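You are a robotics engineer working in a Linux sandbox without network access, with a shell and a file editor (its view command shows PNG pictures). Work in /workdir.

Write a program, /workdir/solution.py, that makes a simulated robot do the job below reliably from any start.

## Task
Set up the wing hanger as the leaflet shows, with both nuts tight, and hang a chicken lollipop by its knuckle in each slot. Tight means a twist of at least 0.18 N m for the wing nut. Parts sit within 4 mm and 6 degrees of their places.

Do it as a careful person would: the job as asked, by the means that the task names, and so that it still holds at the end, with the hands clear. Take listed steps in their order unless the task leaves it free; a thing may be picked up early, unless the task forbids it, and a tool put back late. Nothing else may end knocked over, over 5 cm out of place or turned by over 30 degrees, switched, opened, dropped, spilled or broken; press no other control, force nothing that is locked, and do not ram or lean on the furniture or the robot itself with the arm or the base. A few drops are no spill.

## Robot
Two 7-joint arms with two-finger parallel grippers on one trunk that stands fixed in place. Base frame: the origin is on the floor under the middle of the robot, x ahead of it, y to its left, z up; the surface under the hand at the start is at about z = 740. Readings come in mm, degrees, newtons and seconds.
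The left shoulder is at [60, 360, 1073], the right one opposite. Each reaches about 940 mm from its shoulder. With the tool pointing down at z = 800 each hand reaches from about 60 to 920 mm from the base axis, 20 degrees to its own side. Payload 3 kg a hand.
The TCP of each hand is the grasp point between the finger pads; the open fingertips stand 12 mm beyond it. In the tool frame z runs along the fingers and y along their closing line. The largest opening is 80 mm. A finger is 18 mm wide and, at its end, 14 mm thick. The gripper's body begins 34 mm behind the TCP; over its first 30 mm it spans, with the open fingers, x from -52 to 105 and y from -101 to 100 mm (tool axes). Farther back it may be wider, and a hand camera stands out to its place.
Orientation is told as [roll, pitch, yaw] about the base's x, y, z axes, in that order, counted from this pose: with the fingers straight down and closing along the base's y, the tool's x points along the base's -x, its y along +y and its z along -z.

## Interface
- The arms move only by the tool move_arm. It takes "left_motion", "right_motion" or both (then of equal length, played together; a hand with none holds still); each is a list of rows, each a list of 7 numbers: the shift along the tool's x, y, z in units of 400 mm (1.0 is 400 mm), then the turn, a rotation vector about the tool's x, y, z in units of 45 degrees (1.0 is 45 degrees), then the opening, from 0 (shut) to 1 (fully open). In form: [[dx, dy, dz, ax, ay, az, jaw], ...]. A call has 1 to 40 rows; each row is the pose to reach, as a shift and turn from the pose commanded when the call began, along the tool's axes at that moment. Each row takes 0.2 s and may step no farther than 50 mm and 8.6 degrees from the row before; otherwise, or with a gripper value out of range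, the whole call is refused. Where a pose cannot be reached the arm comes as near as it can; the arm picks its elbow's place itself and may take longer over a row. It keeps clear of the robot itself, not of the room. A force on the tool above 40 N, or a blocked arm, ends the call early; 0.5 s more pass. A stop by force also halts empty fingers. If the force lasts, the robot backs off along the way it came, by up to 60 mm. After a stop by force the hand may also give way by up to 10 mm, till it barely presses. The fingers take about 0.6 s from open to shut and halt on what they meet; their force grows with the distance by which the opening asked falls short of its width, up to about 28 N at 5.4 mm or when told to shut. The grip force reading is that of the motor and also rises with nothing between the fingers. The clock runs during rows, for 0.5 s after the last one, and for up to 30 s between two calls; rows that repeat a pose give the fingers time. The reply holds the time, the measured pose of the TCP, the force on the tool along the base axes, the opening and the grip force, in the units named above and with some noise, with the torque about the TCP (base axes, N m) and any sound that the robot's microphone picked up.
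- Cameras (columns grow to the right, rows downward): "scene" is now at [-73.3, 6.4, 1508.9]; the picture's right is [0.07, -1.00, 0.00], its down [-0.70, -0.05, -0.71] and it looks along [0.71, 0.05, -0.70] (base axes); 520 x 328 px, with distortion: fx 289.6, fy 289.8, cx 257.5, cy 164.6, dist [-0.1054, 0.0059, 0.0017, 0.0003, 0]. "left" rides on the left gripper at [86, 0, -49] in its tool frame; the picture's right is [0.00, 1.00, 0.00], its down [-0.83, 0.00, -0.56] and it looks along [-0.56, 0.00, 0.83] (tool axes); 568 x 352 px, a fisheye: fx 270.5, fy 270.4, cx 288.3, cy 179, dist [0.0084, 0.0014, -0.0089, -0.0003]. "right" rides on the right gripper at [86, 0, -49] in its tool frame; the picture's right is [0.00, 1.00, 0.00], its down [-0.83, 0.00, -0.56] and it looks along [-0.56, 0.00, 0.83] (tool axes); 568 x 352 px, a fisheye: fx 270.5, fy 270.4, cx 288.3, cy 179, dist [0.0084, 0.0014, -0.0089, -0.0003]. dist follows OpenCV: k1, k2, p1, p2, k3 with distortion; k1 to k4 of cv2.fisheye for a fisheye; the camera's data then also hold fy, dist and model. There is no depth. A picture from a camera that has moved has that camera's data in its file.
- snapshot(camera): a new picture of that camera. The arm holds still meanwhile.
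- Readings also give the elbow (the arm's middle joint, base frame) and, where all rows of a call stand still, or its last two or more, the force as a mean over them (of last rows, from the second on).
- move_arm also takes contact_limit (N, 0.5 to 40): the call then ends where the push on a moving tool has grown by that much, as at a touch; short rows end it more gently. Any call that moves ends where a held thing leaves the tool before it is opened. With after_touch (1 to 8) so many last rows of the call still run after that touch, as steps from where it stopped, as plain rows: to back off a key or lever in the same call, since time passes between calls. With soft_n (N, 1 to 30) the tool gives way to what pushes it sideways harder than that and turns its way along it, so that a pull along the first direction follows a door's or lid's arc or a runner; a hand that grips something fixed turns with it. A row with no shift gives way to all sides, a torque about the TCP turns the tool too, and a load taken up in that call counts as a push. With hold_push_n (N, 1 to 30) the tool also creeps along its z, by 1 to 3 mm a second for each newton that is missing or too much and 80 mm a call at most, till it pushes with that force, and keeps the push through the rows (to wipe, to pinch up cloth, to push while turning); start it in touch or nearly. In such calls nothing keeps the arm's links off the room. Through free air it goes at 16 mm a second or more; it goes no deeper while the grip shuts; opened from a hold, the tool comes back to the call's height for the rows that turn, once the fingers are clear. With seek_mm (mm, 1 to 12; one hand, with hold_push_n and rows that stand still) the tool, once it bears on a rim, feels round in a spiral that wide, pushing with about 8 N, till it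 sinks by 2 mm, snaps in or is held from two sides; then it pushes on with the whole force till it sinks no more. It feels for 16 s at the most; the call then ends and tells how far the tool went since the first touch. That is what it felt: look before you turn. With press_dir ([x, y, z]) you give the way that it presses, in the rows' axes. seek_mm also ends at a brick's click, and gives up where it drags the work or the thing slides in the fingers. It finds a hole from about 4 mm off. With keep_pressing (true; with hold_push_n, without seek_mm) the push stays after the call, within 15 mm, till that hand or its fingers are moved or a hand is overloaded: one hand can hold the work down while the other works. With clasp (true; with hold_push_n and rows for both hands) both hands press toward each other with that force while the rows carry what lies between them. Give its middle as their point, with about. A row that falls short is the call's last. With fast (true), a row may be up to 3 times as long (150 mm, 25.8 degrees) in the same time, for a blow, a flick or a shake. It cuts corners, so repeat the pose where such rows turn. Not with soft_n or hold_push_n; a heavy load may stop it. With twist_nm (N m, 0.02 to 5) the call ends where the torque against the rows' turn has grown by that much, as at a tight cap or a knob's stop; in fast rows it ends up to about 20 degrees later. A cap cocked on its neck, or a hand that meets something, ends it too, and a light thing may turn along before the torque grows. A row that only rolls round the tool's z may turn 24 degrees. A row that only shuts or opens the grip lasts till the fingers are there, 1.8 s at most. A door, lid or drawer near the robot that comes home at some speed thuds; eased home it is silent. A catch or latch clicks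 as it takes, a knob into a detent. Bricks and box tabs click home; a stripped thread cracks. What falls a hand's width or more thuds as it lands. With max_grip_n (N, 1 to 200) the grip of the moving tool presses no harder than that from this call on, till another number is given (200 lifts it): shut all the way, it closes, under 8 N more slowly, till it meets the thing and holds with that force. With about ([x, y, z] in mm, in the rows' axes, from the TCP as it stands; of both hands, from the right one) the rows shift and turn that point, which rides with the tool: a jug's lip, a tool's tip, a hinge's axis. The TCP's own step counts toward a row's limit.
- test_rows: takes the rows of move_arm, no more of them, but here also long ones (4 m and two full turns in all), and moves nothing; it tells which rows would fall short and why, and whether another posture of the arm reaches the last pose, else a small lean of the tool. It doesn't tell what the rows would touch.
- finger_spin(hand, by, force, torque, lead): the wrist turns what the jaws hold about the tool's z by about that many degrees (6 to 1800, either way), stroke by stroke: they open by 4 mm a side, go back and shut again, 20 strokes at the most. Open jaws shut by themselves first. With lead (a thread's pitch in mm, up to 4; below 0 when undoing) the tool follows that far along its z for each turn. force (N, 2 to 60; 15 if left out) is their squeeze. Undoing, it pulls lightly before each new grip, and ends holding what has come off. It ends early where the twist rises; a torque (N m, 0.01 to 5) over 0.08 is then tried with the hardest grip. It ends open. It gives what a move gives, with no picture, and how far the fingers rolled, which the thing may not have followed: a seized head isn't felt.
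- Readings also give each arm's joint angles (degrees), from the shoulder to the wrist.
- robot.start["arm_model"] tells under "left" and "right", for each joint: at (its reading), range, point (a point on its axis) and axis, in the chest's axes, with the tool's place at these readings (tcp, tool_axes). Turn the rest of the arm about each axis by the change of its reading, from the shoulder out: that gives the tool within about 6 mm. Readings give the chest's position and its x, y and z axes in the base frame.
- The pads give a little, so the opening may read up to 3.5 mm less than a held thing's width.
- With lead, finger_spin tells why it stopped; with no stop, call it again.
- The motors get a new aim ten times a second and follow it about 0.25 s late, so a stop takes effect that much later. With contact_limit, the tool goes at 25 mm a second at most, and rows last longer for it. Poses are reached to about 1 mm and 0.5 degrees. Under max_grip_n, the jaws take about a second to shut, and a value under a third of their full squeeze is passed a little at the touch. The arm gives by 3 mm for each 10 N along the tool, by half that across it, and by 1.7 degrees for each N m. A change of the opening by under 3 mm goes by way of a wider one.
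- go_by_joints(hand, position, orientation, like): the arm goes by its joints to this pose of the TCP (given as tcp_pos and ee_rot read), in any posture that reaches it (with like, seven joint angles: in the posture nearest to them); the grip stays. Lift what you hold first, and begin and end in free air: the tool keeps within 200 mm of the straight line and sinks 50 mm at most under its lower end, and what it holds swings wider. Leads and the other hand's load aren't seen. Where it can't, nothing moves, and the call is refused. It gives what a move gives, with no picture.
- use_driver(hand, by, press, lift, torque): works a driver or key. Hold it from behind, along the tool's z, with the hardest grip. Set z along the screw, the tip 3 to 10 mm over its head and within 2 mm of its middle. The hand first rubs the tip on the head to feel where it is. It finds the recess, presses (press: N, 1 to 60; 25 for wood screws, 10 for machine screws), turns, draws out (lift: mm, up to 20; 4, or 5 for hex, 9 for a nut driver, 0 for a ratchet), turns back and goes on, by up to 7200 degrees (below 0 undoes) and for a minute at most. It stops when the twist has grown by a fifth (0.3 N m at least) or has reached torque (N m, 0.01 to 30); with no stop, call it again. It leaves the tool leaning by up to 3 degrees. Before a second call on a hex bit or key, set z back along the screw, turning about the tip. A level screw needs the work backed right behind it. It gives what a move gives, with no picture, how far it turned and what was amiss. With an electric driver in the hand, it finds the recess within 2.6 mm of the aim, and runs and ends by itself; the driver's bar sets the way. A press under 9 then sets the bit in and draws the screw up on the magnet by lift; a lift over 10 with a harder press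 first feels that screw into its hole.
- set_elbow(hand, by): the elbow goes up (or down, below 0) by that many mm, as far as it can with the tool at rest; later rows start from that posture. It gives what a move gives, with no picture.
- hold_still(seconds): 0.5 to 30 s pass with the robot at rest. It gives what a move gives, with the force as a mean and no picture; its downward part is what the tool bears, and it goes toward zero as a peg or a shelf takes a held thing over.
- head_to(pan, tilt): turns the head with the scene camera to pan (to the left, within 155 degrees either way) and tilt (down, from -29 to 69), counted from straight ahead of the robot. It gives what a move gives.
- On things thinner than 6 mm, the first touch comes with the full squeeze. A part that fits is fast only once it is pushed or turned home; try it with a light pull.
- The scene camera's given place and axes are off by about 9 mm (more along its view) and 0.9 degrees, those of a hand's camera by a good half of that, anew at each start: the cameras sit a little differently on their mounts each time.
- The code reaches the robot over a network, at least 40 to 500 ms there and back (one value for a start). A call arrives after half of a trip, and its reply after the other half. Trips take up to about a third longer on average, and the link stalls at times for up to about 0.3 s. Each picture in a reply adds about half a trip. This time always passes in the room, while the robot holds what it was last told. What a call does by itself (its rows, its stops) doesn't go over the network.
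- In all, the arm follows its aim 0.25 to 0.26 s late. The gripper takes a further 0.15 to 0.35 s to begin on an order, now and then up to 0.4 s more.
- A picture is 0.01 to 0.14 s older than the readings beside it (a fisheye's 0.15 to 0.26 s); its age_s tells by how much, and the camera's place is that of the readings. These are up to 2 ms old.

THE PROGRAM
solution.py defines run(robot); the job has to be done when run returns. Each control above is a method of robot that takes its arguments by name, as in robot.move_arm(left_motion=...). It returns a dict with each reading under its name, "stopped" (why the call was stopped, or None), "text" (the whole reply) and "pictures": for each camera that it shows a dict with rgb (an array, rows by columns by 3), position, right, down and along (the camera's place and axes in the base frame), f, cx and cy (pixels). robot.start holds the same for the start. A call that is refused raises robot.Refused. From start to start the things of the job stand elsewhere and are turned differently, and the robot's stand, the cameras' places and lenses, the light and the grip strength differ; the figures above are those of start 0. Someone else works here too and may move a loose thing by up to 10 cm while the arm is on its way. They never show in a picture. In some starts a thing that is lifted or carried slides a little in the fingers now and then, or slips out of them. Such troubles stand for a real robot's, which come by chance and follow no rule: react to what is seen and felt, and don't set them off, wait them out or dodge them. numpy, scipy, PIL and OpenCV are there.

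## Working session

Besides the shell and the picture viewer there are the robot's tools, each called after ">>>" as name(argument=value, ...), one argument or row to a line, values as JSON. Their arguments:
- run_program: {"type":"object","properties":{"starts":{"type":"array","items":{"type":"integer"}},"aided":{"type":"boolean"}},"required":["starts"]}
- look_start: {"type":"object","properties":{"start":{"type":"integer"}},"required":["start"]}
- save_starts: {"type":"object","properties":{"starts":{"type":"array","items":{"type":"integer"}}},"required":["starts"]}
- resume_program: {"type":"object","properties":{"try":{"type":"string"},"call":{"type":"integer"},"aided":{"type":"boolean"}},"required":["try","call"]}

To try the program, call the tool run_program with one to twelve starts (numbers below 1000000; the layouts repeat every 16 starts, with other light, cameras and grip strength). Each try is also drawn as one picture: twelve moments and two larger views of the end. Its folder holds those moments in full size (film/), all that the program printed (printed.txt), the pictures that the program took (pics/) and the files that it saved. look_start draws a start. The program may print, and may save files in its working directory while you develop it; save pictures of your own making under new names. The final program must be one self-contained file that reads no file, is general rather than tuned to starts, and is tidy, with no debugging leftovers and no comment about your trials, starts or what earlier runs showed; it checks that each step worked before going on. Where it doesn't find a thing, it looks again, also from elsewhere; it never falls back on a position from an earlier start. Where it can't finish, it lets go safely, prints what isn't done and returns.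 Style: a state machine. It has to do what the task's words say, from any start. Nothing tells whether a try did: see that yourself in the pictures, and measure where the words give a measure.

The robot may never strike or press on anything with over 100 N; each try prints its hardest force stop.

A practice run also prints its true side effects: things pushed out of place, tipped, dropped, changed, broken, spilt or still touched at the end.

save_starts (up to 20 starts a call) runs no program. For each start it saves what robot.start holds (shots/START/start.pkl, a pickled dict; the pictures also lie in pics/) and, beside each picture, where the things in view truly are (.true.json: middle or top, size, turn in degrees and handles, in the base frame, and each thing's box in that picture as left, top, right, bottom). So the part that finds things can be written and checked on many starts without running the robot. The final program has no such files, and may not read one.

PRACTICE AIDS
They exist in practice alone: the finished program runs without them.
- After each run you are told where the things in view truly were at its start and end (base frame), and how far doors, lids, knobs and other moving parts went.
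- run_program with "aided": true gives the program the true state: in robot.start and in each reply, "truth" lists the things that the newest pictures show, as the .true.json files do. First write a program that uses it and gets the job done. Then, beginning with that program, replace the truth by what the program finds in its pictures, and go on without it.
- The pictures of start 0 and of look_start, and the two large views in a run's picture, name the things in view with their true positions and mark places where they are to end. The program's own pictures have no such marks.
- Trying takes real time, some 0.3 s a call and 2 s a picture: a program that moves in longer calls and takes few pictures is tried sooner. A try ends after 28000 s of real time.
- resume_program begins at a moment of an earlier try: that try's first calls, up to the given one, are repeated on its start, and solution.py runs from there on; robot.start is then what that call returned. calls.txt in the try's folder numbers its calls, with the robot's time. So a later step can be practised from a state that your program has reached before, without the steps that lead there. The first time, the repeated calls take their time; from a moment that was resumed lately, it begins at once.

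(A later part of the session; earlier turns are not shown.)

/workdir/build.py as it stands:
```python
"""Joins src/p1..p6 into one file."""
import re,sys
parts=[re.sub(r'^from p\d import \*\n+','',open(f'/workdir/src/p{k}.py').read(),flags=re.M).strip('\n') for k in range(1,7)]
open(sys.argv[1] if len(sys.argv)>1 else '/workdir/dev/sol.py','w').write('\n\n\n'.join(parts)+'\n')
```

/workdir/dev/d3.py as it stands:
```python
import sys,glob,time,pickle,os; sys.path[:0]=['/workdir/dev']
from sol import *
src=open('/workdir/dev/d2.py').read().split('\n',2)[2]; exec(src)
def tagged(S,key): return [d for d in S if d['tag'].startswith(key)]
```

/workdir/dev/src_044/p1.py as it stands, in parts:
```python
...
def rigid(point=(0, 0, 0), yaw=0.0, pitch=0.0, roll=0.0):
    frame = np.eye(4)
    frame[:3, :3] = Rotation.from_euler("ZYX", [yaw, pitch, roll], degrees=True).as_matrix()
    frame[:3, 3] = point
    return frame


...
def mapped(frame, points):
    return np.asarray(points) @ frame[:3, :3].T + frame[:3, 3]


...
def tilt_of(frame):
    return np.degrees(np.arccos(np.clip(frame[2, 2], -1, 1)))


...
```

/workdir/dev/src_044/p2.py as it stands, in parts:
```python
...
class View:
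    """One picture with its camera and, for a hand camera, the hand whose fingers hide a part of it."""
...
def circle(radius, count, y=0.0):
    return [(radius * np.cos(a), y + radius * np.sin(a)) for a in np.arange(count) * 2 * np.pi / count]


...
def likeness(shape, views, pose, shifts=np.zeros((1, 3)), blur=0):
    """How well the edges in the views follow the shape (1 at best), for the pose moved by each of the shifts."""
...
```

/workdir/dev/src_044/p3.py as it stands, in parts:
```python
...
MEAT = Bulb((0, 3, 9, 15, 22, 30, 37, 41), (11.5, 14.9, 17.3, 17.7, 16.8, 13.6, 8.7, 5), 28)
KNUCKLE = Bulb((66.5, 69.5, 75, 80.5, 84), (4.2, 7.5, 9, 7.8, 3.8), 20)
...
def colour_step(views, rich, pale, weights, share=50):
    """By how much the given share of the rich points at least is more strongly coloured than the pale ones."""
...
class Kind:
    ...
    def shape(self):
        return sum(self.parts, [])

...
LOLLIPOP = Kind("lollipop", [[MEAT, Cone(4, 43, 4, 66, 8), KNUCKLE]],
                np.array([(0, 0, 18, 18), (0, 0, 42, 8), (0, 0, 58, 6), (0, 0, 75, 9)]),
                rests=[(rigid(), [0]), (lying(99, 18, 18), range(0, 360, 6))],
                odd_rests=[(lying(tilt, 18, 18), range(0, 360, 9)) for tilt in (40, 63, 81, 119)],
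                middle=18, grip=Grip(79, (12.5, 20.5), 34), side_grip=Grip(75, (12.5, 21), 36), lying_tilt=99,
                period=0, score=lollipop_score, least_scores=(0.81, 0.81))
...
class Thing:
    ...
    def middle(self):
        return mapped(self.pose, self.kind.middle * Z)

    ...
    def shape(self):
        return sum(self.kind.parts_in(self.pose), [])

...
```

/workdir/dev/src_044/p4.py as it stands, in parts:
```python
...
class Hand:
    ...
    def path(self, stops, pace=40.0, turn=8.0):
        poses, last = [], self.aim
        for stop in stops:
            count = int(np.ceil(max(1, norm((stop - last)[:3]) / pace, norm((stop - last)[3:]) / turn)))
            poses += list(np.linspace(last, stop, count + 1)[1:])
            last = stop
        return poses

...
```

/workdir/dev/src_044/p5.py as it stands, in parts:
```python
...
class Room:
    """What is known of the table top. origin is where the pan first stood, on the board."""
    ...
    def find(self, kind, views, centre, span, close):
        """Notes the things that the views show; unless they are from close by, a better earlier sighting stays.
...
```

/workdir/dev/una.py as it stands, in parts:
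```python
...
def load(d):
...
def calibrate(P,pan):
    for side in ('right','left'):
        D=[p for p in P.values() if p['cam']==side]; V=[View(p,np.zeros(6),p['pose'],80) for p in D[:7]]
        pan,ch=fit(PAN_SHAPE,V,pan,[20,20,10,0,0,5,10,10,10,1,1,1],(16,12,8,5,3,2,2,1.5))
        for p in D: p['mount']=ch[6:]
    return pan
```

```bash
cd /workdir; cat src/p6.py
```

```text
from p5 import *


# ---------------------------------------------------------------------------------------------------- the job

TABLE_MIDDLE = np.array([650.0, 0.0, 740 + BOARD_THICKNESS])
CALIBRATION_POSES = np.array([(-40, 30, 240, 0, 0, 0), (-40, -20, 165, 20, 0, 22), (-10, 80, 160, 75, 10, 0),
                              (-20, 60, 150, 0, 20, 0), (-100, 40, 150, 0, -22, 0), (-40, 120, 165, -20, 0, -22),
                              (0, 120, 165, -85, -5, 0)], float)
FIRST_LOOKS = {POST: [(-40, 215)], NUT: [(-170, 310)], RAIL: [(-170, 60)],
               LOLLIPOP: [(-150, -230), (-150, -440), (70, -440), (70, -230)]}
ZONES = list(product((-170, 50), range(-440, 441, 220)))
TIGHT_ENOUGH, TIGHTEN_TO = 0.24, 0.30
SETBACKS_PER_PLACE, SETBACKS_IN_ALL = 12, 50


class State(Enum):
    CALIBRATE = auto()
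    SURVEY = auto()
    CHOOSE = auto()
    SEARCH = auto()
    EXAMINE = auto()
    PICK = auto()
    SET_DOWN = auto()
    INSTALL = auto()
    TIGHTEN = auto()
    CHECK = auto()
    ADJUST = auto()
    RECOVER = auto()
    SLIDE_HANGER = auto()
    INSPECT = auto()
    FINISH = auto()
    DONE = auto()


class Job:
    """The state machine. Each state is the method of its name, which gives the next state or raises a Setback."""

    def __init__(self, robot):
        self.robot = robot
        self.hands = [Hand(robot, "right"), Hand(robot, "left")]
        self.hand = self.hands[0]
        self.room = Room()
        self.planner = Planner(self.room, self.hands)
        self.place = self.room.places[0]
        self.plan = None
        self.examined = None        # the thing that has just been measured from close by
        self.lost_at = None         # where a thing has just gone missing
        self.pan_goal = None        # where the hanger is to be slid to
        self.failed_in = None
        self.setbacks = 0

    def run(self):
        state = State.CALIBRATE
        while state is not State.DONE:
            try:
                state = getattr(self, state.name.lower())()
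            except (Setback, self.robot.Refused, np.linalg.LinAlgError) as trouble:
                print(f"{self.place.name}: {trouble}")
                self.failed_in = state
                self.setbacks += 1
                self.place.setbacks += 1
                state = State.RECOVER if self.setbacks < SETBACKS_IN_ALL else State.FINISH

    # ------------------------------------------------------------------------------------------------ states

    def calibrate(self):
        """Finds the pan and the leaflet, and how each hand's camera sits on its mount."""
        for hand in self.hands:
            hand.park()
        self.robot.head_to(pan=(0, 20, -20)[self.setbacks % 3], tilt=48)
        self.hand.move(rest=2)
        scene = View(self.robot.snapshot(camera="scene")["pictures"]["scene"])
        pan = seen_pan = find_pan(scene, TABLE_MIDDLE, 330)
        for hand in self.hands:
            self.hand = hand
            pan = self.calibrate_camera(hand, pan)
            hand.park()
        leaflet = find_leaflet(scene, seen_pan, pan)
        self.room.origin = self.room.pan = pan
        if leaflet is not None:
            self.room.leaflet = balls_at(leaflet, LEAFLET_BALLS)
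        return State.SURVEY

    def survey(self):
        """Looks beside and before the pan for the parts and the lollipops."""
        for kind, zones in FIRST_LOOKS.items():
            for zone in zones:
                self.scan(kind, self.room.point(*zone))
            if kind is POST:
                feet = [post.pose[:3, 3] for post in self.room.things(POST) if post.upright]
                self.room.holder = np.vstack([self.room.holder] + [balls_along(a, b, 24) for a, b in product(feet, feet)
                                                                   if apart(a, b) < 100])
        return State.CHOOSE

    def choose(self):
        """Takes the next place in the leaflet's order and plans how to fill it."""
        empty = [place for place in self.room.places if not place.filled]
        hopeful = [place for place in empty if place.kind is empty[0].kind and place.setbacks < SETBACKS_PER_PLACE]
        if not hopeful and self.can_slide(HOME):
            return State.SLIDE_HANGER
        if not hopeful:
            return State.FINISH if empty else State.INSPECT
        self.place = hopeful[0]
        self.plan = self.planner.plan(self.place, self.examined, self.hand)
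        if self.plan is None:
            self.pan_goal, self.examined = self.planner.roomier_pan(self.place), None
            return State.SEARCH if self.pan_goal is None else State.SLIDE_HANGER
        return State.PICK if self.plan.thing is self.examined else State.EXAMINE

    def search(self):
        """Looks over the table for a thing within reach, each time from a little elsewhere; then behind the hanger."""
        kind, offset, planner = self.place.kind, self.elsewhere(45), self.planner
        zones = [zone for zone in ZONES if self.room.floors(kind, self.room.point(*zone))]
        for zone in sorted(zones, key=lambda zone: cdist([zone], FIRST_LOOKS[kind]).min()):
            found = self.scan(kind, self.room.point(*zone) + offset)
            if found and (planner.plan(self.place, None, None) or planner.roomier_pan(self.place) is not None):
                return State.CHOOSE
        self.room.misses = []
        if self.can_slide(FORWARD):
            return State.SLIDE_HANGER
        self.place.setbacks += 3
        raise Setback(f"no {kind.name} is to be found within reach")

    def examine(self):
        """Measures the chosen thing and its neighbours from close by; for the rail, which hides it, the hanger too."""
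        thing, room, hand = self.plan.thing, self.room, self.use(self.plan.hand)
        if thing.kind is RAIL:
            room.pan = room.hanger_in(self.look_twice(hand, room.pan[:3, 3], room.board + 190), RAIL)
        middle = thing.balls[:, :3].mean(0) + self.elsewhere(14 if room.misses else 0)
        top = (thing.balls[:, 2] + thing.balls[:, 3]).max()
        views = self.look_twice(hand, middle, max(top + 65, room.board + 112))
        room.loose.remove(thing)
        found = room.find(thing.kind, views, thing.middle, 95 if thing.kind is LOLLIPOP else 40, close=True)
        self.examined = min(found, default=None, key=lambda other: apart(other.middle, thing.middle))
        if self.examined is None or apart(self.examined.middle, thing.middle) > 30:
            room.misses.append(thing.middle)
            self.lost_at = thing.middle
            raise Setback(f"the {thing.kind.name} is not where it was seen")
        return State.CHOOSE

    def pick(self):
        plan, hand, thing = self.plan, self.use(self.plan.hand), self.plan.thing
        self.examined, self.lost_at = None, thing.middle
        self.travel(hand, up(plan.pick, HOVER), plan.grip.opening)
        self.room.loose.remove(thing)
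        if likeness(thing.shape, [hand.look()], thing.pose, grid(2, 1), 1).max() < 0.12:
            raise Setback(f"the {thing.kind.name} has been moved")

        hand.settle(up(plan.pick, HOVER), plan.load)
        if hand.touch((9 - HOVER) * Z, 4, pace=5) and hand.pose[2] > max(plan.pick[2] + 9, thing.bottom + 16):
            raise Setback(f"something is in the way of the fingers at the {thing.kind.name}")
        if thing.upright:
            hand.settle(plan.pick, plan.load)
        elif hand.touch((plan.pick[2] - 1 - hand.pose[2]) * Z, 2.5, pace=1.2):
            hand.move(up(hand.aim, 0.7))
        hand.grip(0)
        if not hand.holds(plan.grip):
            raise Setback(f"the fingers missed the {thing.kind.name}")

        hand.load, self.lost_at = plan.load, None
        hand.move(up(hand.aim, 25), up(hand.aim, HOVER), pace=15)
        return State.SET_DOWN if plan.result else State.INSTALL

    def set_down(self):
        """Puts the load on its spot, to be taken from there in another way."""
        plan, hand = self.plan, self.hand
        self.travel(hand, up(plan.put, 22))
        hand.touch(-34 * Z, 2.5, pace=2.5)
        hand.move(up(hand.aim, 0.6))
        self.let_go(hand, plan.grip.opening)
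        self.room.loose.append(plan.result)
        return State.CHOOSE

    def install(self):
        """Takes a last look at the hanger and at the load, and puts the load into its place."""
        hand, place, room, plan = self.hand, self.place, self.room, self.plan
        seat = room.seat(place)
        goal = moved(plan.grasp(seat), room.staging(place))
        self.travel(hand, goal, via=room.way_in(place) if apart(hand.aim, goal) > 120 else [])
        if not hand.holds(plan.grip):
            raise Setback(f"the {place.kind.name} slipped out")
        view = hand.look()
        pan = room.pan if place.kind is RAIL else room.hanger_in([view], place.kind)
        if apart((pan @ place.pose)[:3, 3], seat[:3, 3]) > 4:
            room.pan = pan
            raise Setback("the hanger has been moved")
        place.plan, place.twist = plan, 0.0
        return self.put_in(tool_pose(seat @ plan.hold @ inverse(slide_in_hand(hand.load, view)), plan.put[3]))

    def tighten(self):
        """Runs the nut in the hand down its thread by half turns, then tightens it to a measured twist."""
        hand, place, last_yaw = self.hand, self.place, self.plan.put[3] - HALF_TURN / 2
        lowest = self.room.seat(place)[2, 3] + NUT.grip.height + 2.5
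        unloaded = 0.0
        for _ in range(22):
            if not hand.holds(NUT.grip):
                raise Setback("the fingers missed the nut's wings")
            sink = np.clip(hand.aim[2] - lowest, 0, 0.5)
            if not hand.roll(min(HALF_TURN, hand.aim[3] - last_yaw), sink, twist_nm=0.1):
                break
            hand.grip(44)
            if not hand.roll(-HALF_TURN, rest=2):
                raise Setback("the hand could not turn back")
            unloaded = hand.reading("ft_torque")[2]
            hand.grip(0)
        else:
            raise Setback("the nut does not get tight")
        twists = [0.0]
        while place.twist < TIGHTEN_TO and len(twists) < 50 and hand.aim[3] > last_yaw - 45 and hand.gap < 7:
            hand.roll(2, rest=2)
            twists.append(hand.reading("ft_torque")[2] - unloaded)
            place.twist = max(place.twist, np.mean(twists[-2:]))
        self.let_go(hand, 44)
        return State.CHECK

    def check(self):
        """Looks where the hanger stands now and whether the thing sits in its place, if need be from elsewhere too.

        A nut that has taken the full twist is on its stud, even if it does not stand out from the rail.
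        """
        hand, place, room = self.use(self.plan.hand), self.place, self.room
        for aside in ((0, 0, 0), (45, 0, 0), (-35, 25, 0)):
            views = self.look_twice(hand, room.seat(place)[:3, 3] + aside, room.board + 190)
            room.pan = room.hanger_in(views, NUT if place.kind is RAIL else place.kind)
            self.examined = room.at_place(place, views)
            if self.examined:
                break
        place.filled = room.sits(self.examined, place)
        if place.kind is NUT:
            place.filled = place.twist > TIGHT_ENOUGH and (place.filled or self.examined is None)
        if place.filled:
            room.tidy()
            return State.CHOOSE
        if self.examined is None:
            self.lost_at = room.seat(place)[:3, 3]
            raise Setback("it is not in its place")
        place.setbacks += 2
        return State.ADJUST if place.setbacks < SETBACKS_PER_PLACE else State.CHOOSE

    def adjust(self):
        """Takes hold again of a thing that is nearly in its place, or not yet tight, and repeats the last step."""
        hand, plan, thing = self.hand, self.plan, self.examined
        grasp = plan.grasp(thing.pose)
        if thing.kind is NUT:
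            grasp = at(grasp[:3] + Z, plan.put[3] + wrap(yaw_of(thing.pose) - plan.put[3] - 10, 180) + 10)
        self.take_again(plan, grasp, 44 if thing.kind is NUT else plan.grip.opening)
        if thing.kind is NUT:
            self.place.twist = 0.0
            return State.TIGHTEN
        hand.load = plan.load
        hand.move(up(hand.aim, 6), pace=5)
        return self.put_in(plan.grasp(self.room.seat(self.place)))

    def recover(self):
        """Gets the hand clear after a setback, and finds out how things stand."""
        hand, room, self.examined = self.hand, self.room, None
        if room.origin is None:
            return State.CALIBRATE if self.setbacks < 4 else State.FINISH
        if self.failed_in in (State.PICK, State.SET_DOWN):
            self.planner.failed_poses.append(self.plan.pick if self.failed_in is State.PICK else self.plan.put)
        hand.try_move(rest=2)
        if hand.load and hand.holds(self.plan.grip):
            hand.move(level(hand.aim, max(hand.aim[2], room.board + 170)), pace=20)
            if self.failed_in is State.INSTALL and self.place.setbacks % 3:
                return State.INSTALL
            self.plan = self.planner.unloading(self.plan)
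            return State.SET_DOWN
        if hand.load or self.failed_in is State.TIGHTEN:
            self.lost_at = hand.pose[:3]
        at_place = (self.failed_in in (State.INSTALL, State.TIGHTEN, State.ADJUST)
                    and apart(hand.pose, room.seat(self.place)[:3, 3]) < 20)
        self.let_go(hand, hand.jaw or min(hand.gap + 24, OPEN))
        if at_place:
            self.lost_at = None
            return State.CHECK
        if self.failed_in is State.SURVEY:
            return State.SURVEY if self.setbacks < 4 else State.CHOOSE
        lost_at, self.lost_at = self.lost_at, None
        if lost_at is not None:
            self.scan(self.plan.thing.kind, lost_at)
        return State.CHOOSE

    def slide_hanger(self):
        """Slides the whole hanger over the board by the rail's handle: away from a fallen thing, or back home."""
        room, plan = self.room, self.room.rail.plan
        hand = self.use(plan.hand)
        room.home = room.pan if room.home is None else room.home
        self.place.setbacks += 1
        room.pan = room.hanger_in(self.look_twice(hand, room.pan[:3, 3], room.board + 190), NUT)
        self.take_again(plan, plan.grasp(room.seat(room.rail)), plan.grip.opening)
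        start = hand.pose
        hand.touch((self.pan_goal - room.pan)[:3, 3] * [1, 1, 0], 18, pace=4)
        room.pan = rigid((hand.pose - start)[:3] * [1, 1, 0]) @ room.pan
        self.let_go(hand, plan.grip.opening)
        room.pan = room.hanger_in(self.look_twice(hand, room.pan[:3, 3], room.board + 190), NUT)
        if apart(room.pan[:3, 3], self.pan_goal[:3, 3]) > 12:
            raise Setback("the hanger does not slide as far as it should")
        if apart(room.pan[:3, 3], room.home[:3, 3]) <= 12:
            room.home = None
        return State.CHOOSE

    def inspect(self):
        """Looks the finished hanger over; whatever seems to have left its place is checked again."""
        room = self.room
        for side in (1, -1):
            places = [place for place in room.places
                      if place.kind in (NUT, LOLLIPOP) and place.pose[1, 3] * side > 0 and not place.inspected]
            if places:
                centre = mapped(room.pan, (0, 70 * side, 0))
                views = self.look_twice(self.use(self.nearest_hand(centre)), centre, room.board + 200)
                room.pan = room.hanger_in(views, LOLLIPOP)
            for place in places:
                place.inspected = True
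                if not room.sits(room.at_place(place, views), place):
                    self.place, self.plan = place, place.plan
                    return State.CHECK
        return State.FINISH

    def finish(self):
        """Lets go, takes the hands away and tells what is not done."""
        hand = self.hand
        try:
            if hand.load:
                hand.try_move(level(hand.aim, self.room.board), pace=4, contact_limit=3)
            if hand.jaw < OPEN:
                self.let_go(hand, max(hand.jaw, hand.gap + 14))
            hand.park()
        except (Setback, self.robot.Refused) as trouble:
            print(f"could not take the hand away: {trouble}")
        undone = [place.name for place in self.room.places if not place.filled]
        print("Not done: " + ", ".join(undone) if undone else "The hanger is set up and every slot holds a lollipop.")
        return State.DONE

    # ------------------------------------------------------------------------------------------------ moving

    def use(self, hand):
        """Makes this the working hand, with the other one out of the way."""
        if hand is not self.hand:
            self.hand.park()
            self.hand = hand
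        return hand

    def nearest_hand(self, point):
        return min(self.hands, key=lambda hand: apart(hand.shoulder, point) - 20 * (hand is self.hand))

    def travel(self, hand, goal, jaw=None, via=()):
        """Takes the hand up, across and down to the goal, no higher than it takes to clear everything."""
        board, balls = self.room.board, self.room.balls()
        below = (hand.load.balls[:, 2] + hand.load.balls[:, 3]).max() if hand.load else 0
        least = 60 if hand.load and apart(hand.aim, goal) < 120 else 100 + max(12, below)
        for height in board + np.r_[least:HIGHEST_CARRY:8, HIGHEST_CARRY]:
            start, end = (level(pose, max(pose[2], height)) for pose in (hand.aim, goal))
            corners = [hand.drawn_in(at((*point[:2], end[2]), *end[3:]), 3) for point in via]
            way = np.vstack([np.linspace(a, b, 25) for a, b in zip([start, *corners], [*corners, end])])
            if all(clearance(balls, hand.drawn_in(pose, 3), OPEN, hand.load) > 14 for pose in way):
                break
        if start[2] > hand.aim[2] + 1:
            hand.move(start, jaw=jaw, pace=30)
        hand.glide(*corners, *[end] * 2 * bool(end[2] > goal[2] + 1), goal, jaw=jaw, rest=2)

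    def let_go(self, hand, opening):
        hand.load = None
        hand.grip(opening)
        rise = np.clip(self.room.board + 190 - hand.aim[2], 0, HOVER)
        hand.move(hand.aim, up(hand.aim, rise / 3), up(hand.aim, rise), pace=20)

    def take_again(self, plan, grasp, opening):
        """Takes hold of a thing on the hanger in the way in which it was put there."""
        hand = self.use(plan.hand)
        self.travel(hand, up(grasp, 30), opening)
        hand.touch(-26 * Z, 4, pace=5)
        hand.settle(grasp, plan.load)
        hand.grip(0)
        if not hand.holds(plan.grip):
            raise Setback(f"the fingers missed the {plan.thing.kind.name}")

    def can_slide(self, shift):
        """Aims to slide the hanger to a shift from its home; False if it cannot get much nearer to there."""
        self.pan_goal = self.planner.slid_pan(shift) if self.room.rail.filled else self.room.pan
        return apart(self.pan_goal[:3, 3], self.room.pan[:3, 3]) > 12

    def put_in(self, put):
        """Brings the load the last bit of the way into its place; gives the next state."""
        hand, kind = self.hand, self.place.kind
        if kind is LOLLIPOP:
            self.hang(hand, put)
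        else:
            self.push_home(hand, put, FITS[kind])
        if kind is NUT:
            hand.load = None
            return State.TIGHTEN
        self.let_go(hand, 27 if kind is LOLLIPOP else kind.grip.opening)
        return State.CHECK

    def push_home(self, hand, put, how):
        """Lowers the load into its place; if it bears on the rim, the hand pushes harder, then feels for the hole."""
        def home():
            return hand.pose[2] < put[2] + how.left + how.slack

        above = up(put, how.depth + 5)
        hand.settle(above, hand.load)
        for force, pace in ((how.force, 4), (9, 3)):
            hand.touch((put[2] + how.left - 7 - hand.aim[2]) * Z, force, pace)
            if home():
                return
        hand.seek(how.force + 4)
        if not home():
            hand.try_move(level(hand.aim, above[2]), pace=10)
            raise Setback("it does not go into its place")

    def hang(self, hand, put):
        """Slides the lollipop's bone into the slot and lowers the knuckle onto the rail."""
        outward, along = self.room.way_out(self.place), self.room.pan[:3, 1]
        for aside in (0.0, 1.8, -1.8):
            entry = moved(put, SLOT_APPROACH * outward + aside * along + 8 * Z)
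            hand.settle(entry, hand.load)
            hand.touch(-(SLOT_APPROACH + 1.2) * outward, 3, pace=4.4)
            if (hand.pose - put)[:3] @ outward < 4:
                hand.touch(-14 * Z, 2.5, pace=3)
                return
            hand.move(entry, pace=10)
        raise Setback("the bone does not go into the slot")

    # ------------------------------------------------------------------------------------------------ looking

    def calibrate_camera(self, hand, pan):
        """Fits the pan and the camera's mount to pictures from several sides; gives the pan's pose."""
        views = []
        for pose in CALIBRATION_POSES * [1, hand.sign, 1, hand.sign, 1, hand.sign]:
            if pan is None:
                raise Setback("the drip pan is not to be found")
            hand.glide(hand.drawn_in(moved(pose, pan[:3, 3])), rest=2)
            views.append(hand.look())
            if len(views) == 1:
                pan = find_pan(views[0], pan[:3, 3], 110)
        pan_spread, mount_spread = [20, 20, 10, 0, 0, 5], [10, 10, 10, 1, 1, 1]
        pan, change = fit(PAN_SHAPE, views, pan, pan_spread + mount_spread, (16, 12, 8, 5, 3, 2, 2, 1.5))
        if min(likeness(PAN_SHAPE, [view], pan)[0] for view in views) < 0.45:
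            raise Setback("the pictures of the drip pan do not agree")
        hand.mount = change[6:]
        return pan

    def elsewhere(self, distance):
        """A level shift of the point of view that is another one after each setback."""
        return distance * heading(130 * self.place.setbacks)

    def look_twice(self, hand, point, height, pitch=0.0):
        """Two pictures of a point, from its left and its right."""
        middle = min(point[1], self.room.origin[1, 3] + LEFT_END - 62)
        poses = [at((point[0] - 18, middle + y, height), 0, pitch) for y in (42, -42)]
        shift = max((hand.drawn_in(pose) - pose for pose in poses), key=norm)
        views, balls = [], self.room.balls()
        for pose in sorted(poses + shift, key=lambda pose: apart(pose, hand.aim)):
            while clearance(balls, pose, OPEN) < 15:
                pose = moved(pose, (-4, 0, 6))
            self.travel(hand, pose, OPEN)
            views.append(hand.look())
        return views

    def scan(self, kind, centre):
        """Notes the things of a kind that are around a point."""
        room = self.room
        near_edge = mapped(inverse(room.origin), centre)[0] < -100
        views = self.look_twice(self.use(self.nearest_hand(centre)), centre, room.board + 190, 10 * near_edge)
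        return room.find(kind, views, centre, 170, close=False)


def slide_in_hand(load, view):
    """How the view shows the load to have slid in the fingers, in the tool's frame; a small slide is left to touch."""
    expected = view.tool @ load.pose
    _, change = fit(load.kind.shape, [view], expected, [1, 0, 4, 0, 4, 0], (12, 9, 7, 5, 3, 2, 2), pivot=view.tool)
    slide = nudge(change)
    return slide if np.abs(load.carried_by(slide).balls - load.balls).max() > 4 else np.eye(4)


def run(robot):
    Job(robot).run()
```

View /workdir/runs/044_start131/film.png

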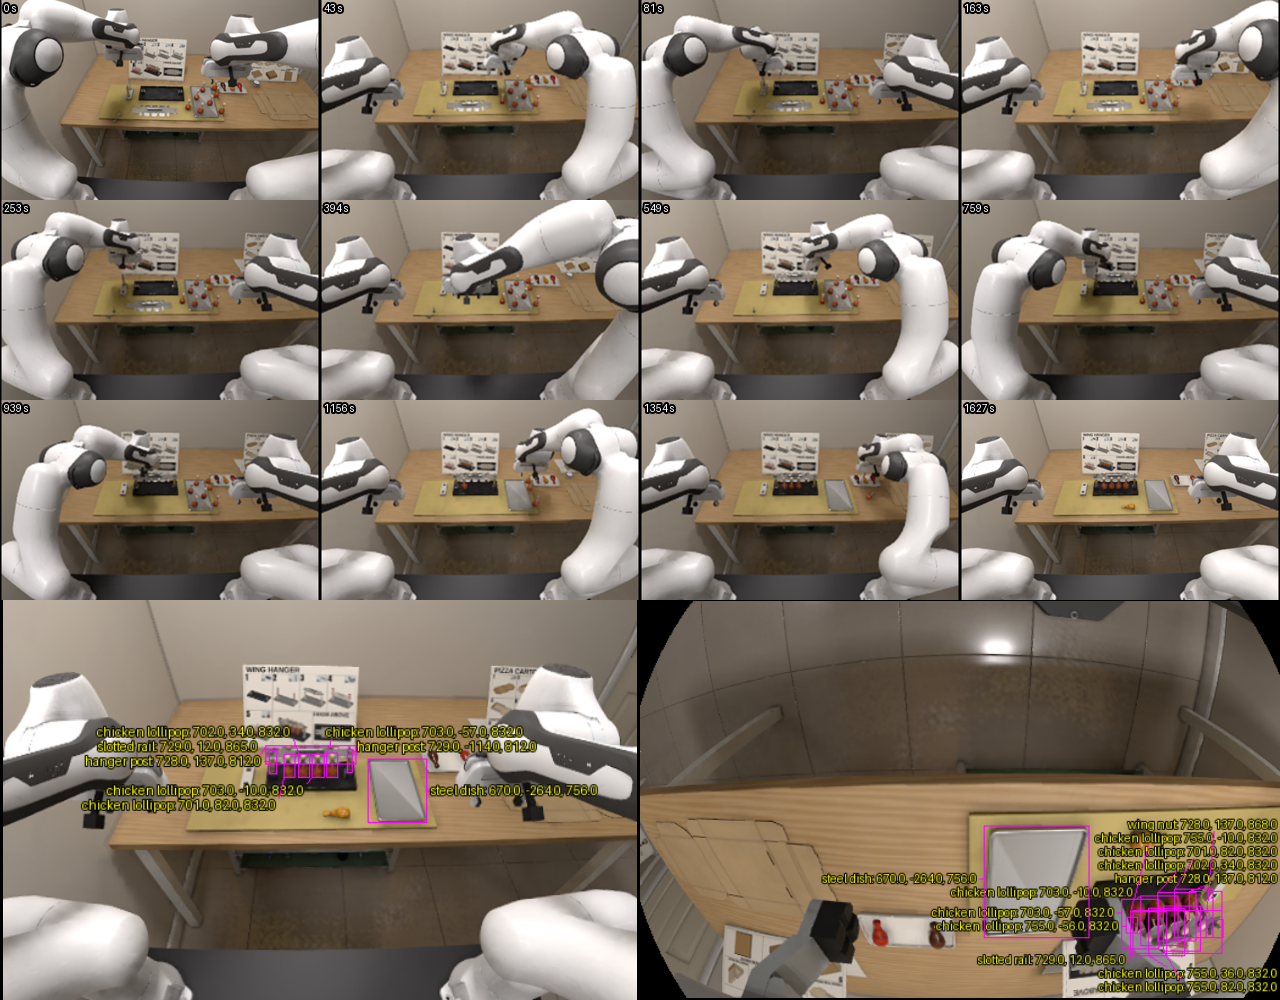

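```bash
cd /workdir; cat dev/una.py; ls runs/044_start131/pics/*.png | sed 's/.*\///' | tr '\n' ' ' | tail -c 2500; echo; grep -n "left the tool" runs/044_start131/calls.txt; wc -l runs/044_start131/calls.txt; tail -260 runs/044_start131/calls.txt | cut -c1-90 | head -130
```

```text
"""Dev-only: rebuilds views from the pictures of an unaided try."""
import sys,json; sys.path[:0]=['/workdir/dev']
from d3 import *
def load(d):
    out={}
    for f in sorted(glob.glob(d+'/pics/*.png')):
        n=os.path.basename(f)[:-4]
        if n.startswith('000') or 'scene' in n: continue
        p=json.load(open(f[:-4]+'.json')); p['rgb']=np.array(Image.open(f).convert('RGB')); p['cam']=n[4:]
        C=np.eye(4); C[:3,:3]=np.array([p['right'],p['down'],p['along']]).T; C[:3,3]=p['position']
        M=np.eye(4); M[:3,:3]=np.array([[0,1,0],[-.829,0,-.559],[-.559,0,.829]]).T; M[:3,3]=(86,0,-49)
        p['pose']=tool_pose(C@inverse(M),0); p['gap']=80; out[int(n[:3])]=p
    return out
def calibrate(P,pan):
    for side in ('right','left'):
        D=[p for p in P.values() if p['cam']==side]; V=[View(p,np.zeros(6),p['pose'],80) for p in D[:7]]
        pan,ch=fit(PAN_SHAPE,V,pan,[20,20,10,0,0,5,10,10,10,1,1,1],(16,12,8,5,3,2,2,1.5))
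        for p in D: p['mount']=ch[6:]
    return pan
000_left.png 000_right.png 000_scene.png 010_scene.png 015_right.png 018_right.png 021_right.png 025_right.png 028_right.png 030_right.png 036_right.png 047_left.png 049_left.png 053_left.png 057_left.png 059_left.png 062_left.png 068_left.png 077_left.png 079_left.png 082_left.png 084_left.png 087_left.png 090_left.png 099_right.png 101_right.png 104_right.png 106_right.png 108_right.png 111_right.png 113_right.png 116_right.png 123_left.png 126_left.png 128_left.png 140_left.png 153_left.png 155_left.png 157_left.png 160_left.png 162_left.png 173_left.png 185_left.png 187_left.png 190_left.png 192_left.png 194_left.png 196_left.png 203_left.png 217_left.png 226_left.png 228_left.png 239_right.png 242_right.png 253_left.png 255_left.png 263_right.png 266_right.png 277_left.png 279_left.png 282_left.png 284_left.png 287_left.png 314_right.png 316_right.png 318_right.png 331_right.png 405_right.png 407_right.png 413_left.png 415_left.png 418_left.png 420_left.png 422_left.png 433_left.png 509_left.png 511_left.png 514_left.png 516_left.png 518_left.png 533_left.png 543_left.png 545_left.png 548_left.png 550_left.png 552_left.png 565_left.png 575_left.png 577_left.png 583_right.png 585_right.png 587_right.png 602_right.png 610_right.png 612_right.png 614_right.png 616_right.png 618_right.png 632_right.png 640_right.png 642_right.png 644_right.png 646_right.png 648_right.png 660_right.png 667_right.png 669_right.png 673_right.png 675_right.png 677_right.png 691_right.png 693_right.png 695_right.png 697_right.png 699_right.png 711_right.png 720_right.png 722_right.png 725_right.png 727_right.png 729_right.png 739_right.png 748_right.png 751_right.png 754_right.png 756_right.png 760_right.png 775_right.png 777_right.png 780_right.png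 782_right.png 785_right.png 811_left.png 813_left.png 825_right.png 827_right.png 831_right.png 833_right.png 841_right.png 858_right.png 860_right.png 863_right.png 885_right.png 887_right.png 889_right.png 900_right.png 910_right.png 912_right.png 919_left.png 921_left.png 928_right.png 931_right.png 
872 runs/044_start131/calls.txt
613 1150.7 s snapshot
614 1153.5 s move_arm
615 1155.5 s move_arm
616 1155.9 s snapshot
617 1157.9 s move_arm
618 1158.2 s snapshot
619 1162.5 s move_arm
620 1163.0 s snapshot
621 1164.4 s move_arm
622 1165.7 s move_arm
623 1167.0 s move_arm
624 1169.9 s move_arm
625 1171.2 s move_arm
626 1172.5 s move_arm
627 1173.8 s move_arm
628 1175.5 s move_arm
629 1177.4 s move_arm
630 1178.4 s move_arm
631 1180.2 s move_arm
632 1181.8 s move_arm
633 1183.5 s move_arm
634 1183.9 s snapshot
635 1185.8 s move_arm
636 1186.2 s snapshot
637 1193.6 s move_arm
638 1194.0 s snapshot
639 1195.8 s move_arm
640 1196.2 s snapshot
641 1201.1 s move_arm
642 1201.6 s snapshot
643 1203.1 s move_arm
644 1206.0 s move_arm
645 1207.3 s move_arm
646 1208.7 s move_arm
647 1210.4 s move_arm
648 1212.3 s move_arm
649 1213.6 s move_arm
650 1215.7 s move_arm
651 1217.8 s move_arm
652 1220.3 s move_arm
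653 1220.7 s snapshot
654 1222.3 s move_arm
655 1223.8 s move_arm
656 1225.0 s move_arm
657 1228.1 s move_arm
658 1229.7 s move_arm
659 1231.5 s move_arm
660 1233.2 s move_arm
661 1235.4 s move_arm
662 1235.8 s snapshot
663 1237.7 s move_arm
664 1238.1 s snapshot
665 1240.6 s move_arm
666 1243.0 s move_arm
667 1243.3 s snapshot
668 1245.2 s move_arm
669 1245.6 s snapshot
670 1248.6 s move_arm
671 1249.0 s snapshot
672 1250.5 s move_arm
673 1253.4 s move_arm
674 1254.7 s move_arm
675 1256.4 s move_arm
676 1258.3 s move_arm
677 1259.6 s move_arm
678 1261.7 s move_arm
679 1263.7 s move_arm
680 1266.1 s move_arm
681 1266.4 s snapshot
682 1268.1 s move_arm
683 1269.4 s move_arm
684 1270.6 s move_arm
685 1273.8 s move_arm
686 1275.7 s move_arm
687 1277.3 s move_arm
688 1279.0 s move_arm
689 1280.7 s move_arm
690 1281.1 s snapshot
691 1282.9 s move_arm
692 1283.3 s snapshot
693 1287.0 s move_arm
694 1289.2 s move_arm
695 1289.7 s snapshot
696 1291.5 s move_arm
697 1291.9 s snapshot
698 1296.3 s move_arm
699 1298.2 s move_arm
700 1300.6 s move_arm
701 1300.9 s snapshot
702 1302.4 s move_arm
703 1303.7 s move_arm
704 1305.0 s move_arm
705 1307.9 s move_arm
706 1310.5 s move_arm
707 1311.5 s move_arm
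708 1313.8 s move_arm
709 1316.1 s move_arm
710 1317.4 s move_arm
711 1319.1 s move_arm
712 1320.8 s move_arm
713 1322.1 s go_by_joints
714 1324.9 s move_arm
715 1327.4 s move_arm
716 1327.7 s snapshot
717 1330.3 s move_arm
718 1330.8 s snapshot
719 1338.9 s go_by_joints
720 1341.0 s move_arm
721 1341.4 s snapshot
722 1343.4 s move_arm
723 1343.8 s snapshot
724 1354.3 s move_arm
725 1354.6 s snapshot
726 1356.1 s move_arm
727 1357.4 s move_arm
728 1358.7 s move_arm
729 1361.7 s move_arm
730 1364.1 s move_arm
731 1366.4 s move_arm
732 1368.3 s move_arm
733 1369.6 s move_arm
734 1371.7 s move_arm
735 1374.4 s move_arm
736 1375.7 s go_by_joints
737 1377.8 s move_arm
738 1379.1 s go_by_joints
739 1381.5 s move_arm
740 1384.8 s move_arm
741 1385.8 s move_arm
742 1387.6 s move_arm
```

```bash
cd /workdir; cat dev/d3.py; python3 - <<'E'
from PIL import Image, ImageDraw
import glob
def sheet(d,ns,out,cols=3):
    ims=[]
    for n in ns:
        f=glob.glob(f'{d}/pics/{n:03d}_*.png')[0]; im=Image.open(f).convert('RGB'); ImageDraw.Draw(im).text((250,5),str(n),fill=(255,255,0)); ims.append(im)
    W,H=ims[0].size; S=Image.new('RGB',(W*cols,H*((len(ims)+cols-1)//cols)))
    for i,im in enumerate(ims): S.paste(im,((i%cols)*W,(i//cols)*H))
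    S.save(out)
sheet('runs/044_start131',[754,760,775,777,780,782,785,825,831,833,841,858],'v/a131.png')
E
```

```text
import sys,glob,time,pickle,os; sys.path[:0]=['/workdir/dev']
from sol import *
src=open('/workdir/dev/d2.py').read().split('\n',2)[2]; exec(src)
def tagged(S,key): return [d for d in S if d['tag'].startswith(key)]
```

View /workdir/v/a131.png

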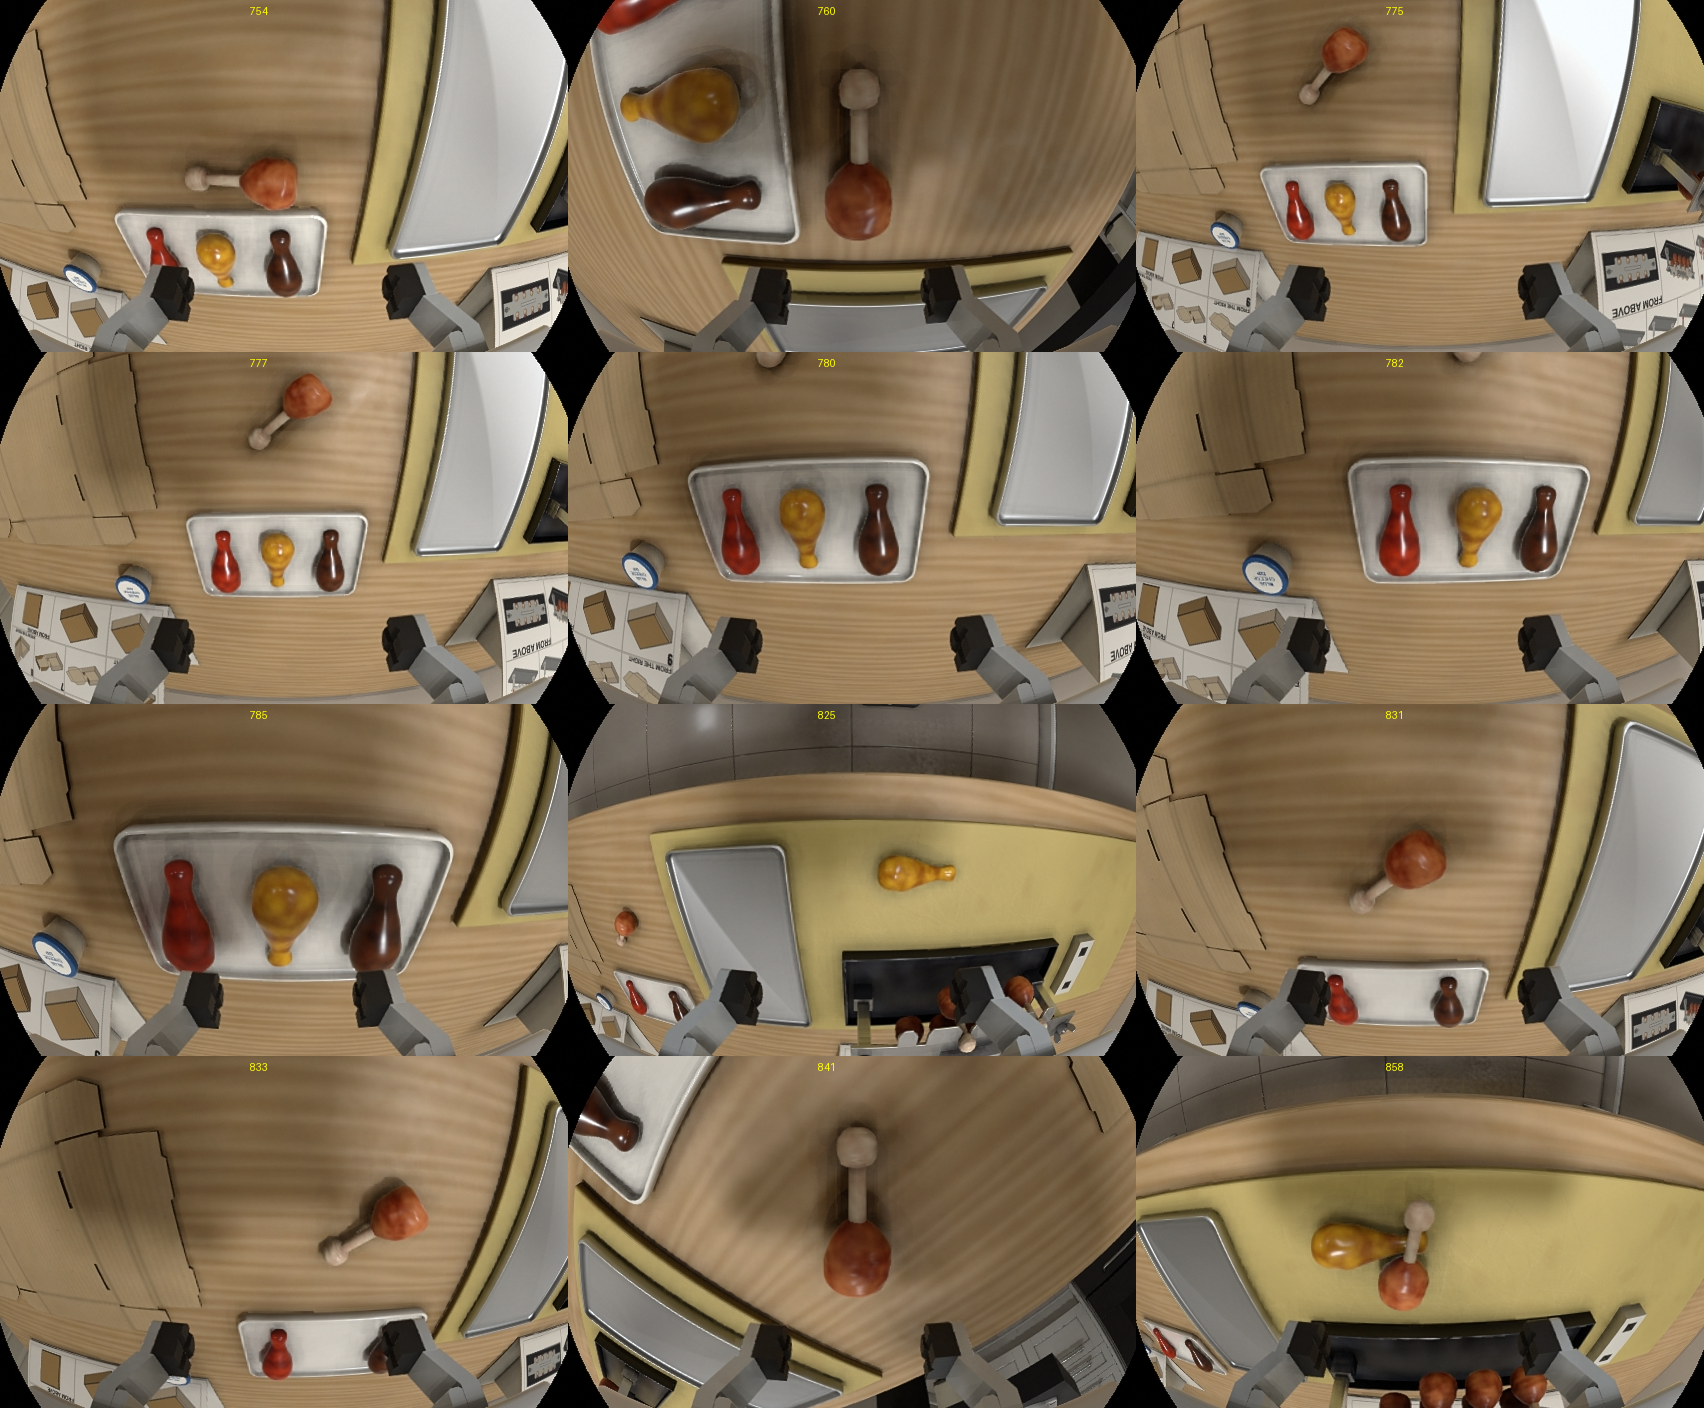

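```bash
cd /workdir; nproc; cat dev/d2.py | head -40; cat > dev/z1.py <<'E'
import sys; sys.path[:0]=['/workdir/dev']
from una import *
P=load('/workdir/runs/044_start131'); pan=calibrate(P,rigid((730,10,750)))
room=Room(); room.origin=room.pan=pan
def V(n): p=P[n]; return View(p,p['mount'],p['pose'],80)
def feats(views,pose):
    meat = mapped(pose, [(x, y, 14) for x, y in circle(8, 8)])
    knuckle = mapped(pose, [(x, y, 76) for x, y in circle(4, 6)])
    bone = mapped(pose, [(0,0,z) for z in (50,54,58,62)])
    return dict(all=likeness(LOLLIPOP.shape,views,pose)[0],meat=likeness([MEAT],views,pose)[0],bone=likeness([LOLLIPOP.shape[1]],views,pose)[0],kn=likeness([KNUCKLE],views,pose)[0],
      ck=colour_step(views,meat,knuckle,[-0.7,1,1]),cb=colour_step(views,meat,bone,[-0.7,1,1]),rk=colour_step(views,meat,knuckle,[0,1,0]),yk=colour_step(views,meat,knuckle,[0,0,1]))
ims=[]
for a,b,c,span,close in ((775,777,(760,-480),170,False),(780,782,(820,-500),95,True),(825,827,(560,-100),170,False),(831,833,(690,-500),95,True)):
    room.loose=[]; views=[V(a),V(b)]
    for t in room.find(LOLLIPOP,views,np.array([*c,750.]),span,close):
        print(a,t.middle.round(),round(tilt_of(t.pose)),round(t.score,2),{k:round(float(v),2) for k,v in feats(views,t.pose).items()})
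E
python3 build.py; time python3 dev/z1.py
```

```text
2
import sys,glob,time,pickle,os; sys.path[:0]=["/workdir/dev"]
from sol import *
from rec import shots
from PIL import Image, ImageDraw
np.set_printoptions(precision=1,suppress=True,linewidth=200)
def sheet(ims,out,cols=5):
    ims=[Image.fromarray(i) if isinstance(i,np.ndarray) else i for i in ims]
    w=max(i.width for i in ims); h=max(i.height for i in ims); W=Image.new('RGB',(w*cols,h*((len(ims)+cols-1)//cols)))
    for k,i in enumerate(ims): W.paste(i,((k%cols)*w,(k//cols)*h))
    W.save('/workdir/v/'+out)
def mk(d): return View(d) if d['cam']=='scene' else View(d,d['mount'],d['pose'],d['gap'])
def draw(v,items=(),centre=None,r=None,size=360,label=''):
    if centre is None: M=np.array([[-1.,0,v.size[0]-1],[0,-1,v.size[1]-1]])*size/360; wh=tuple((v.size*size/360).astype(int))
    else:
        u=v.project(np.array(centre[:3],float)); k=size/2/(r*v.focal[0]/np.linalg.norm(np.array(centre[:3])-v.eye))
        M=np.array([[-k,0,size/2+u[0]*k],[0,-k,size/2+u[1]*k]]); wh=(size,size)
    if not v.fisheye: M=-M; M[:,2]+=wh
    im=Image.fromarray(cv2.warpAffine(np.clip(v.rgb*1.25,0,255).astype(np.uint8),M,wh,flags=cv2.INTER_CUBIC)); D=ImageDraw.Draw(im)
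    for (shape,pose),col in zip(items,[(0,255,0),(255,0,255),(0,255,255),(0,0,255)]*19):
        if pose is None: continue
        p,uv,n,s=contour(shape,v,pose)
        for q in uv@M[:,:2].T+M[:,2]: D.ellipse([q[0]-.7,q[1]-.7,q[0]+.7,q[1]+.7],fill=col)
    D.text((2,2),label,fill=(255,255,0)); return im
def tr(d,name,near=None):
    o=[t for t in d['truth'] if name in t['name']]
    if near is None: return o
    return min(o,key=lambda t:np.linalg.norm(np.array(t['centre'])[:len(near)]-near)) if o else None
def panof(S): return np.mean([t['centre'] for t in tr(S[0],'hanger post')],0)+[10,-215,-58]
def runs(p): return sorted(glob.glob('/workdir/runs/%s_*'%p))
def pairs(S,key):
    D=[d for d in S if d['tag'].startswith(key)]; return list(zip(D[::2],D[1::2]))
def scatter(pts,label,size=400):
    im=Image.new('RGB',(size,size),'white'); D=ImageDraw.Draw(im); X=np.array([p[:2] for p in pts],float); lo,hi=X.min(0),X.max(0)
    f=lambda p:(30+(p[0]-lo[0])/(hi[0]-lo[0])*(size-45),size-25-(p[1]-lo[1])/(hi[1]-lo[1])*(size-45))
    for k in range(6):
        v=lo+(hi-lo)*k/5; x,y=f(v); D.line([x,15,x,size-20],fill='#eee'); D.line([25,y,size,y],fill='#eee'); D.text((x-10,size-15),'%.2f'%v[0],fill='black'); D.text((0,y-5),'%.2f'%v[1],fill='black')
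    for p in pts: x,y=f(p); D.ellipse([x-2,y-2,x+2,y+2],fill=p[2])
    D.text((40,2),label,fill='black'); return im
775 [ 639. -470.  758.] 98 1.11 {'all': 0.66, 'meat': 0.52, 'bone': 0.69, 'kn': 0.54, 'ck': 1.64, 'cb': 1.63, 'rk': 0.85, 'yk': 0.5}
775 [ 800. -498.  758.] 0 0.81 {'all': 0.36, 'meat': 0.66, 'bone': 0.11, 'kn': 0.04, 'ck': 2.68, 'cb': 1.4, 'rk': 0.71, 'yk': 1.61}
780 [ 796. -500.  766.] 98 0.83 {'all': 0.38, 'meat': 0.48, 'bone': 0.23, 'kn': 0.22, 'ck': 1.7, 'cb': 0.35, 'rk': 0.35, 'yk': 0.9}
831 [ 640. -469.  756.] 98 1.03 {'all': 0.58, 'meat': 0.62, 'bone': 0.61, 'kn': 0.28, 'ck': 1.8, 'cb': 1.84, 'rk': 0.94, 'yk': 0.45}
real	0m16.476s
user	0m16.167s
sys	0m0.276s
```

```bash
cd /workdir; cat runs/044_start134/printed.txt;  ls runs/044_start134/pics/*.png | sed 's/.*\///;s/.png//' | tr '\n' ' '; ls dev
```

```text
the rail: the left arm stopped: stopped in row 4 (left hand): the held thing left the tool; the commanded pose is now the measured one
the right wing nut: the fingers missed the nut
the lollipop in near slot 1: the bone does not go into the slot
the lollipop in near slot 1: the lollipop slipped out
the lollipop in near slot 4: the lollipop is not where it was seen
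the lollipop in near slot 4: no lollipop is to be found within reach
the lollipop in near slot 4: no lollipop is to be found within reach
the lollipop in near slot 4: the lollipop is not where it was seen
the lollipop in near slot 4: no lollipop is to be found within reach
Not done: the lollipop in near slot 4
000_left 000_right 000_scene 009_scene 014_right 017_right 020_right 024_right 026_right 029_right 035_right 045_left 048_left 051_left 055_left 057_left 060_left 066_left 075_left 077_left 080_left 082_left 085_left 088_left 096_right 098_right 1000_right 1002_right 1004_right 1007_right 1010_right 1012_right 1014_right 101_right 1021_left 1023_left 1026_left 1028_left 1030_left 1032_left 1034_left 1036_left 103_right 1044_right 1047_right 1050_right 1052_right 1054_right 1056_right 1061_right 1063_right 1065_right 1067_right 1070_right 1072_right 1075_right 1077_right 1079_right 107_right 1081_right 1084_right 1087_right 1089_right 1091_right 1097_left 1099_left 109_right 1101_left 1103_left 1105_left 1107_left 1109_left 1111_left 1120_right 1122_right 112_right 1138_right 1140_right 114_right 118_right 120_right 122_right 137_right 144_right 146_right 153_left 155_left 157_left 167_left 177_left 179_left 181_left 183_left 186_left 189_left 196_left 216_right 218_right 222_right 224_right 226_right 228_right 235_right 247_right 256_right 259_right 266_left 268_left 271_left 296_right 298_right 301_right 320_left 323_left 332_right 334_right 336_right 347_right 420_right 422_right 427_left 429_left 433_left 448_left 531_left 533_left 536_left 538_left 540_left 553_left 560_left 562_left 571_right 573_right 575_right 587_right 594_right 596_right 600_right 602_right 604_right 616_right 625_right 627_right 630_right 632_right 635_right 648_right 657_right 659_right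 661_right 663_right 665_right 680_right 697_right 706_right 708_right 727_left 729_left 735_right 737_right 740_right 754_right 763_right 765_right 768_right 770_right 772_right 786_right 796_right 798_right 800_right 802_right 804_right 817_right 825_right 827_right 830_right 833_right 835_right 837_right 841_right 843_right 845_right 847_right 850_right 853_right 855_right 857_right 864_left 866_left 868_left 870_left 872_left 874_left 876_left 878_left 886_right 888_right 903_right 905_right 913_left 915_left 920_left 923_left 928_right 931_right 934_right 937_right 940_right 942_right 944_right 946_right 949_right 952_right 954_right 956_right 963_left 965_left 969_left 971_left 974_left 976_left 979_left 981_left 989_right 991_right 993_right 995_right 998_right __pycache__
aid.py
aided1.py
behind.json
behind.py
carry.py
collect.py
cover.py
cover2.py
cover3.py
cover4.py
crop.py
d2.py
d3.py
dbg.py
drop.json
drop.py
ed.py
elb.py
fallback_029.py
final_037.py
final_043.py
final_044.py
inst.pkl
jt.sh
k2.py
kin.py
lab.json
lab.py
main.py
mock0.py
mock1.py
mockall.sh
motion.py
part.py
probe.py
rec.py
res.json
res.py
scatter.py
shapes.py
simcal.py
sol.py
src_043
src_044
stub_behind.py
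stub_drop.py
stub_full.py
stub_lab.py
stub_part.py
stub_res.py
sum.sh
t1.py
t10.py
t11.py
t12.py
t13.py
t14.py
t15.py
t16.py
t17.py
t18.py
t19.py
t2.py
t20.py
t21.py
t22.py
t3.py
t4.py
t5.py
t6.py
t7.py
t8.py
t9.py
u1.py
u2.py
u3.py
u4.py
u5.py
u6.py
u7.py
u8.py
u9.py
una.py
v1.py
v2.py
v3.py
v4.py
v5.py
v6.py
v7.py
v8.py
vision.py
w1.py
w2.py
w3.py
w4.py
w5.py
w6.py
x1.py
x2.py
x3.py
x4.py
y1.py
y2.py
z1.py
```

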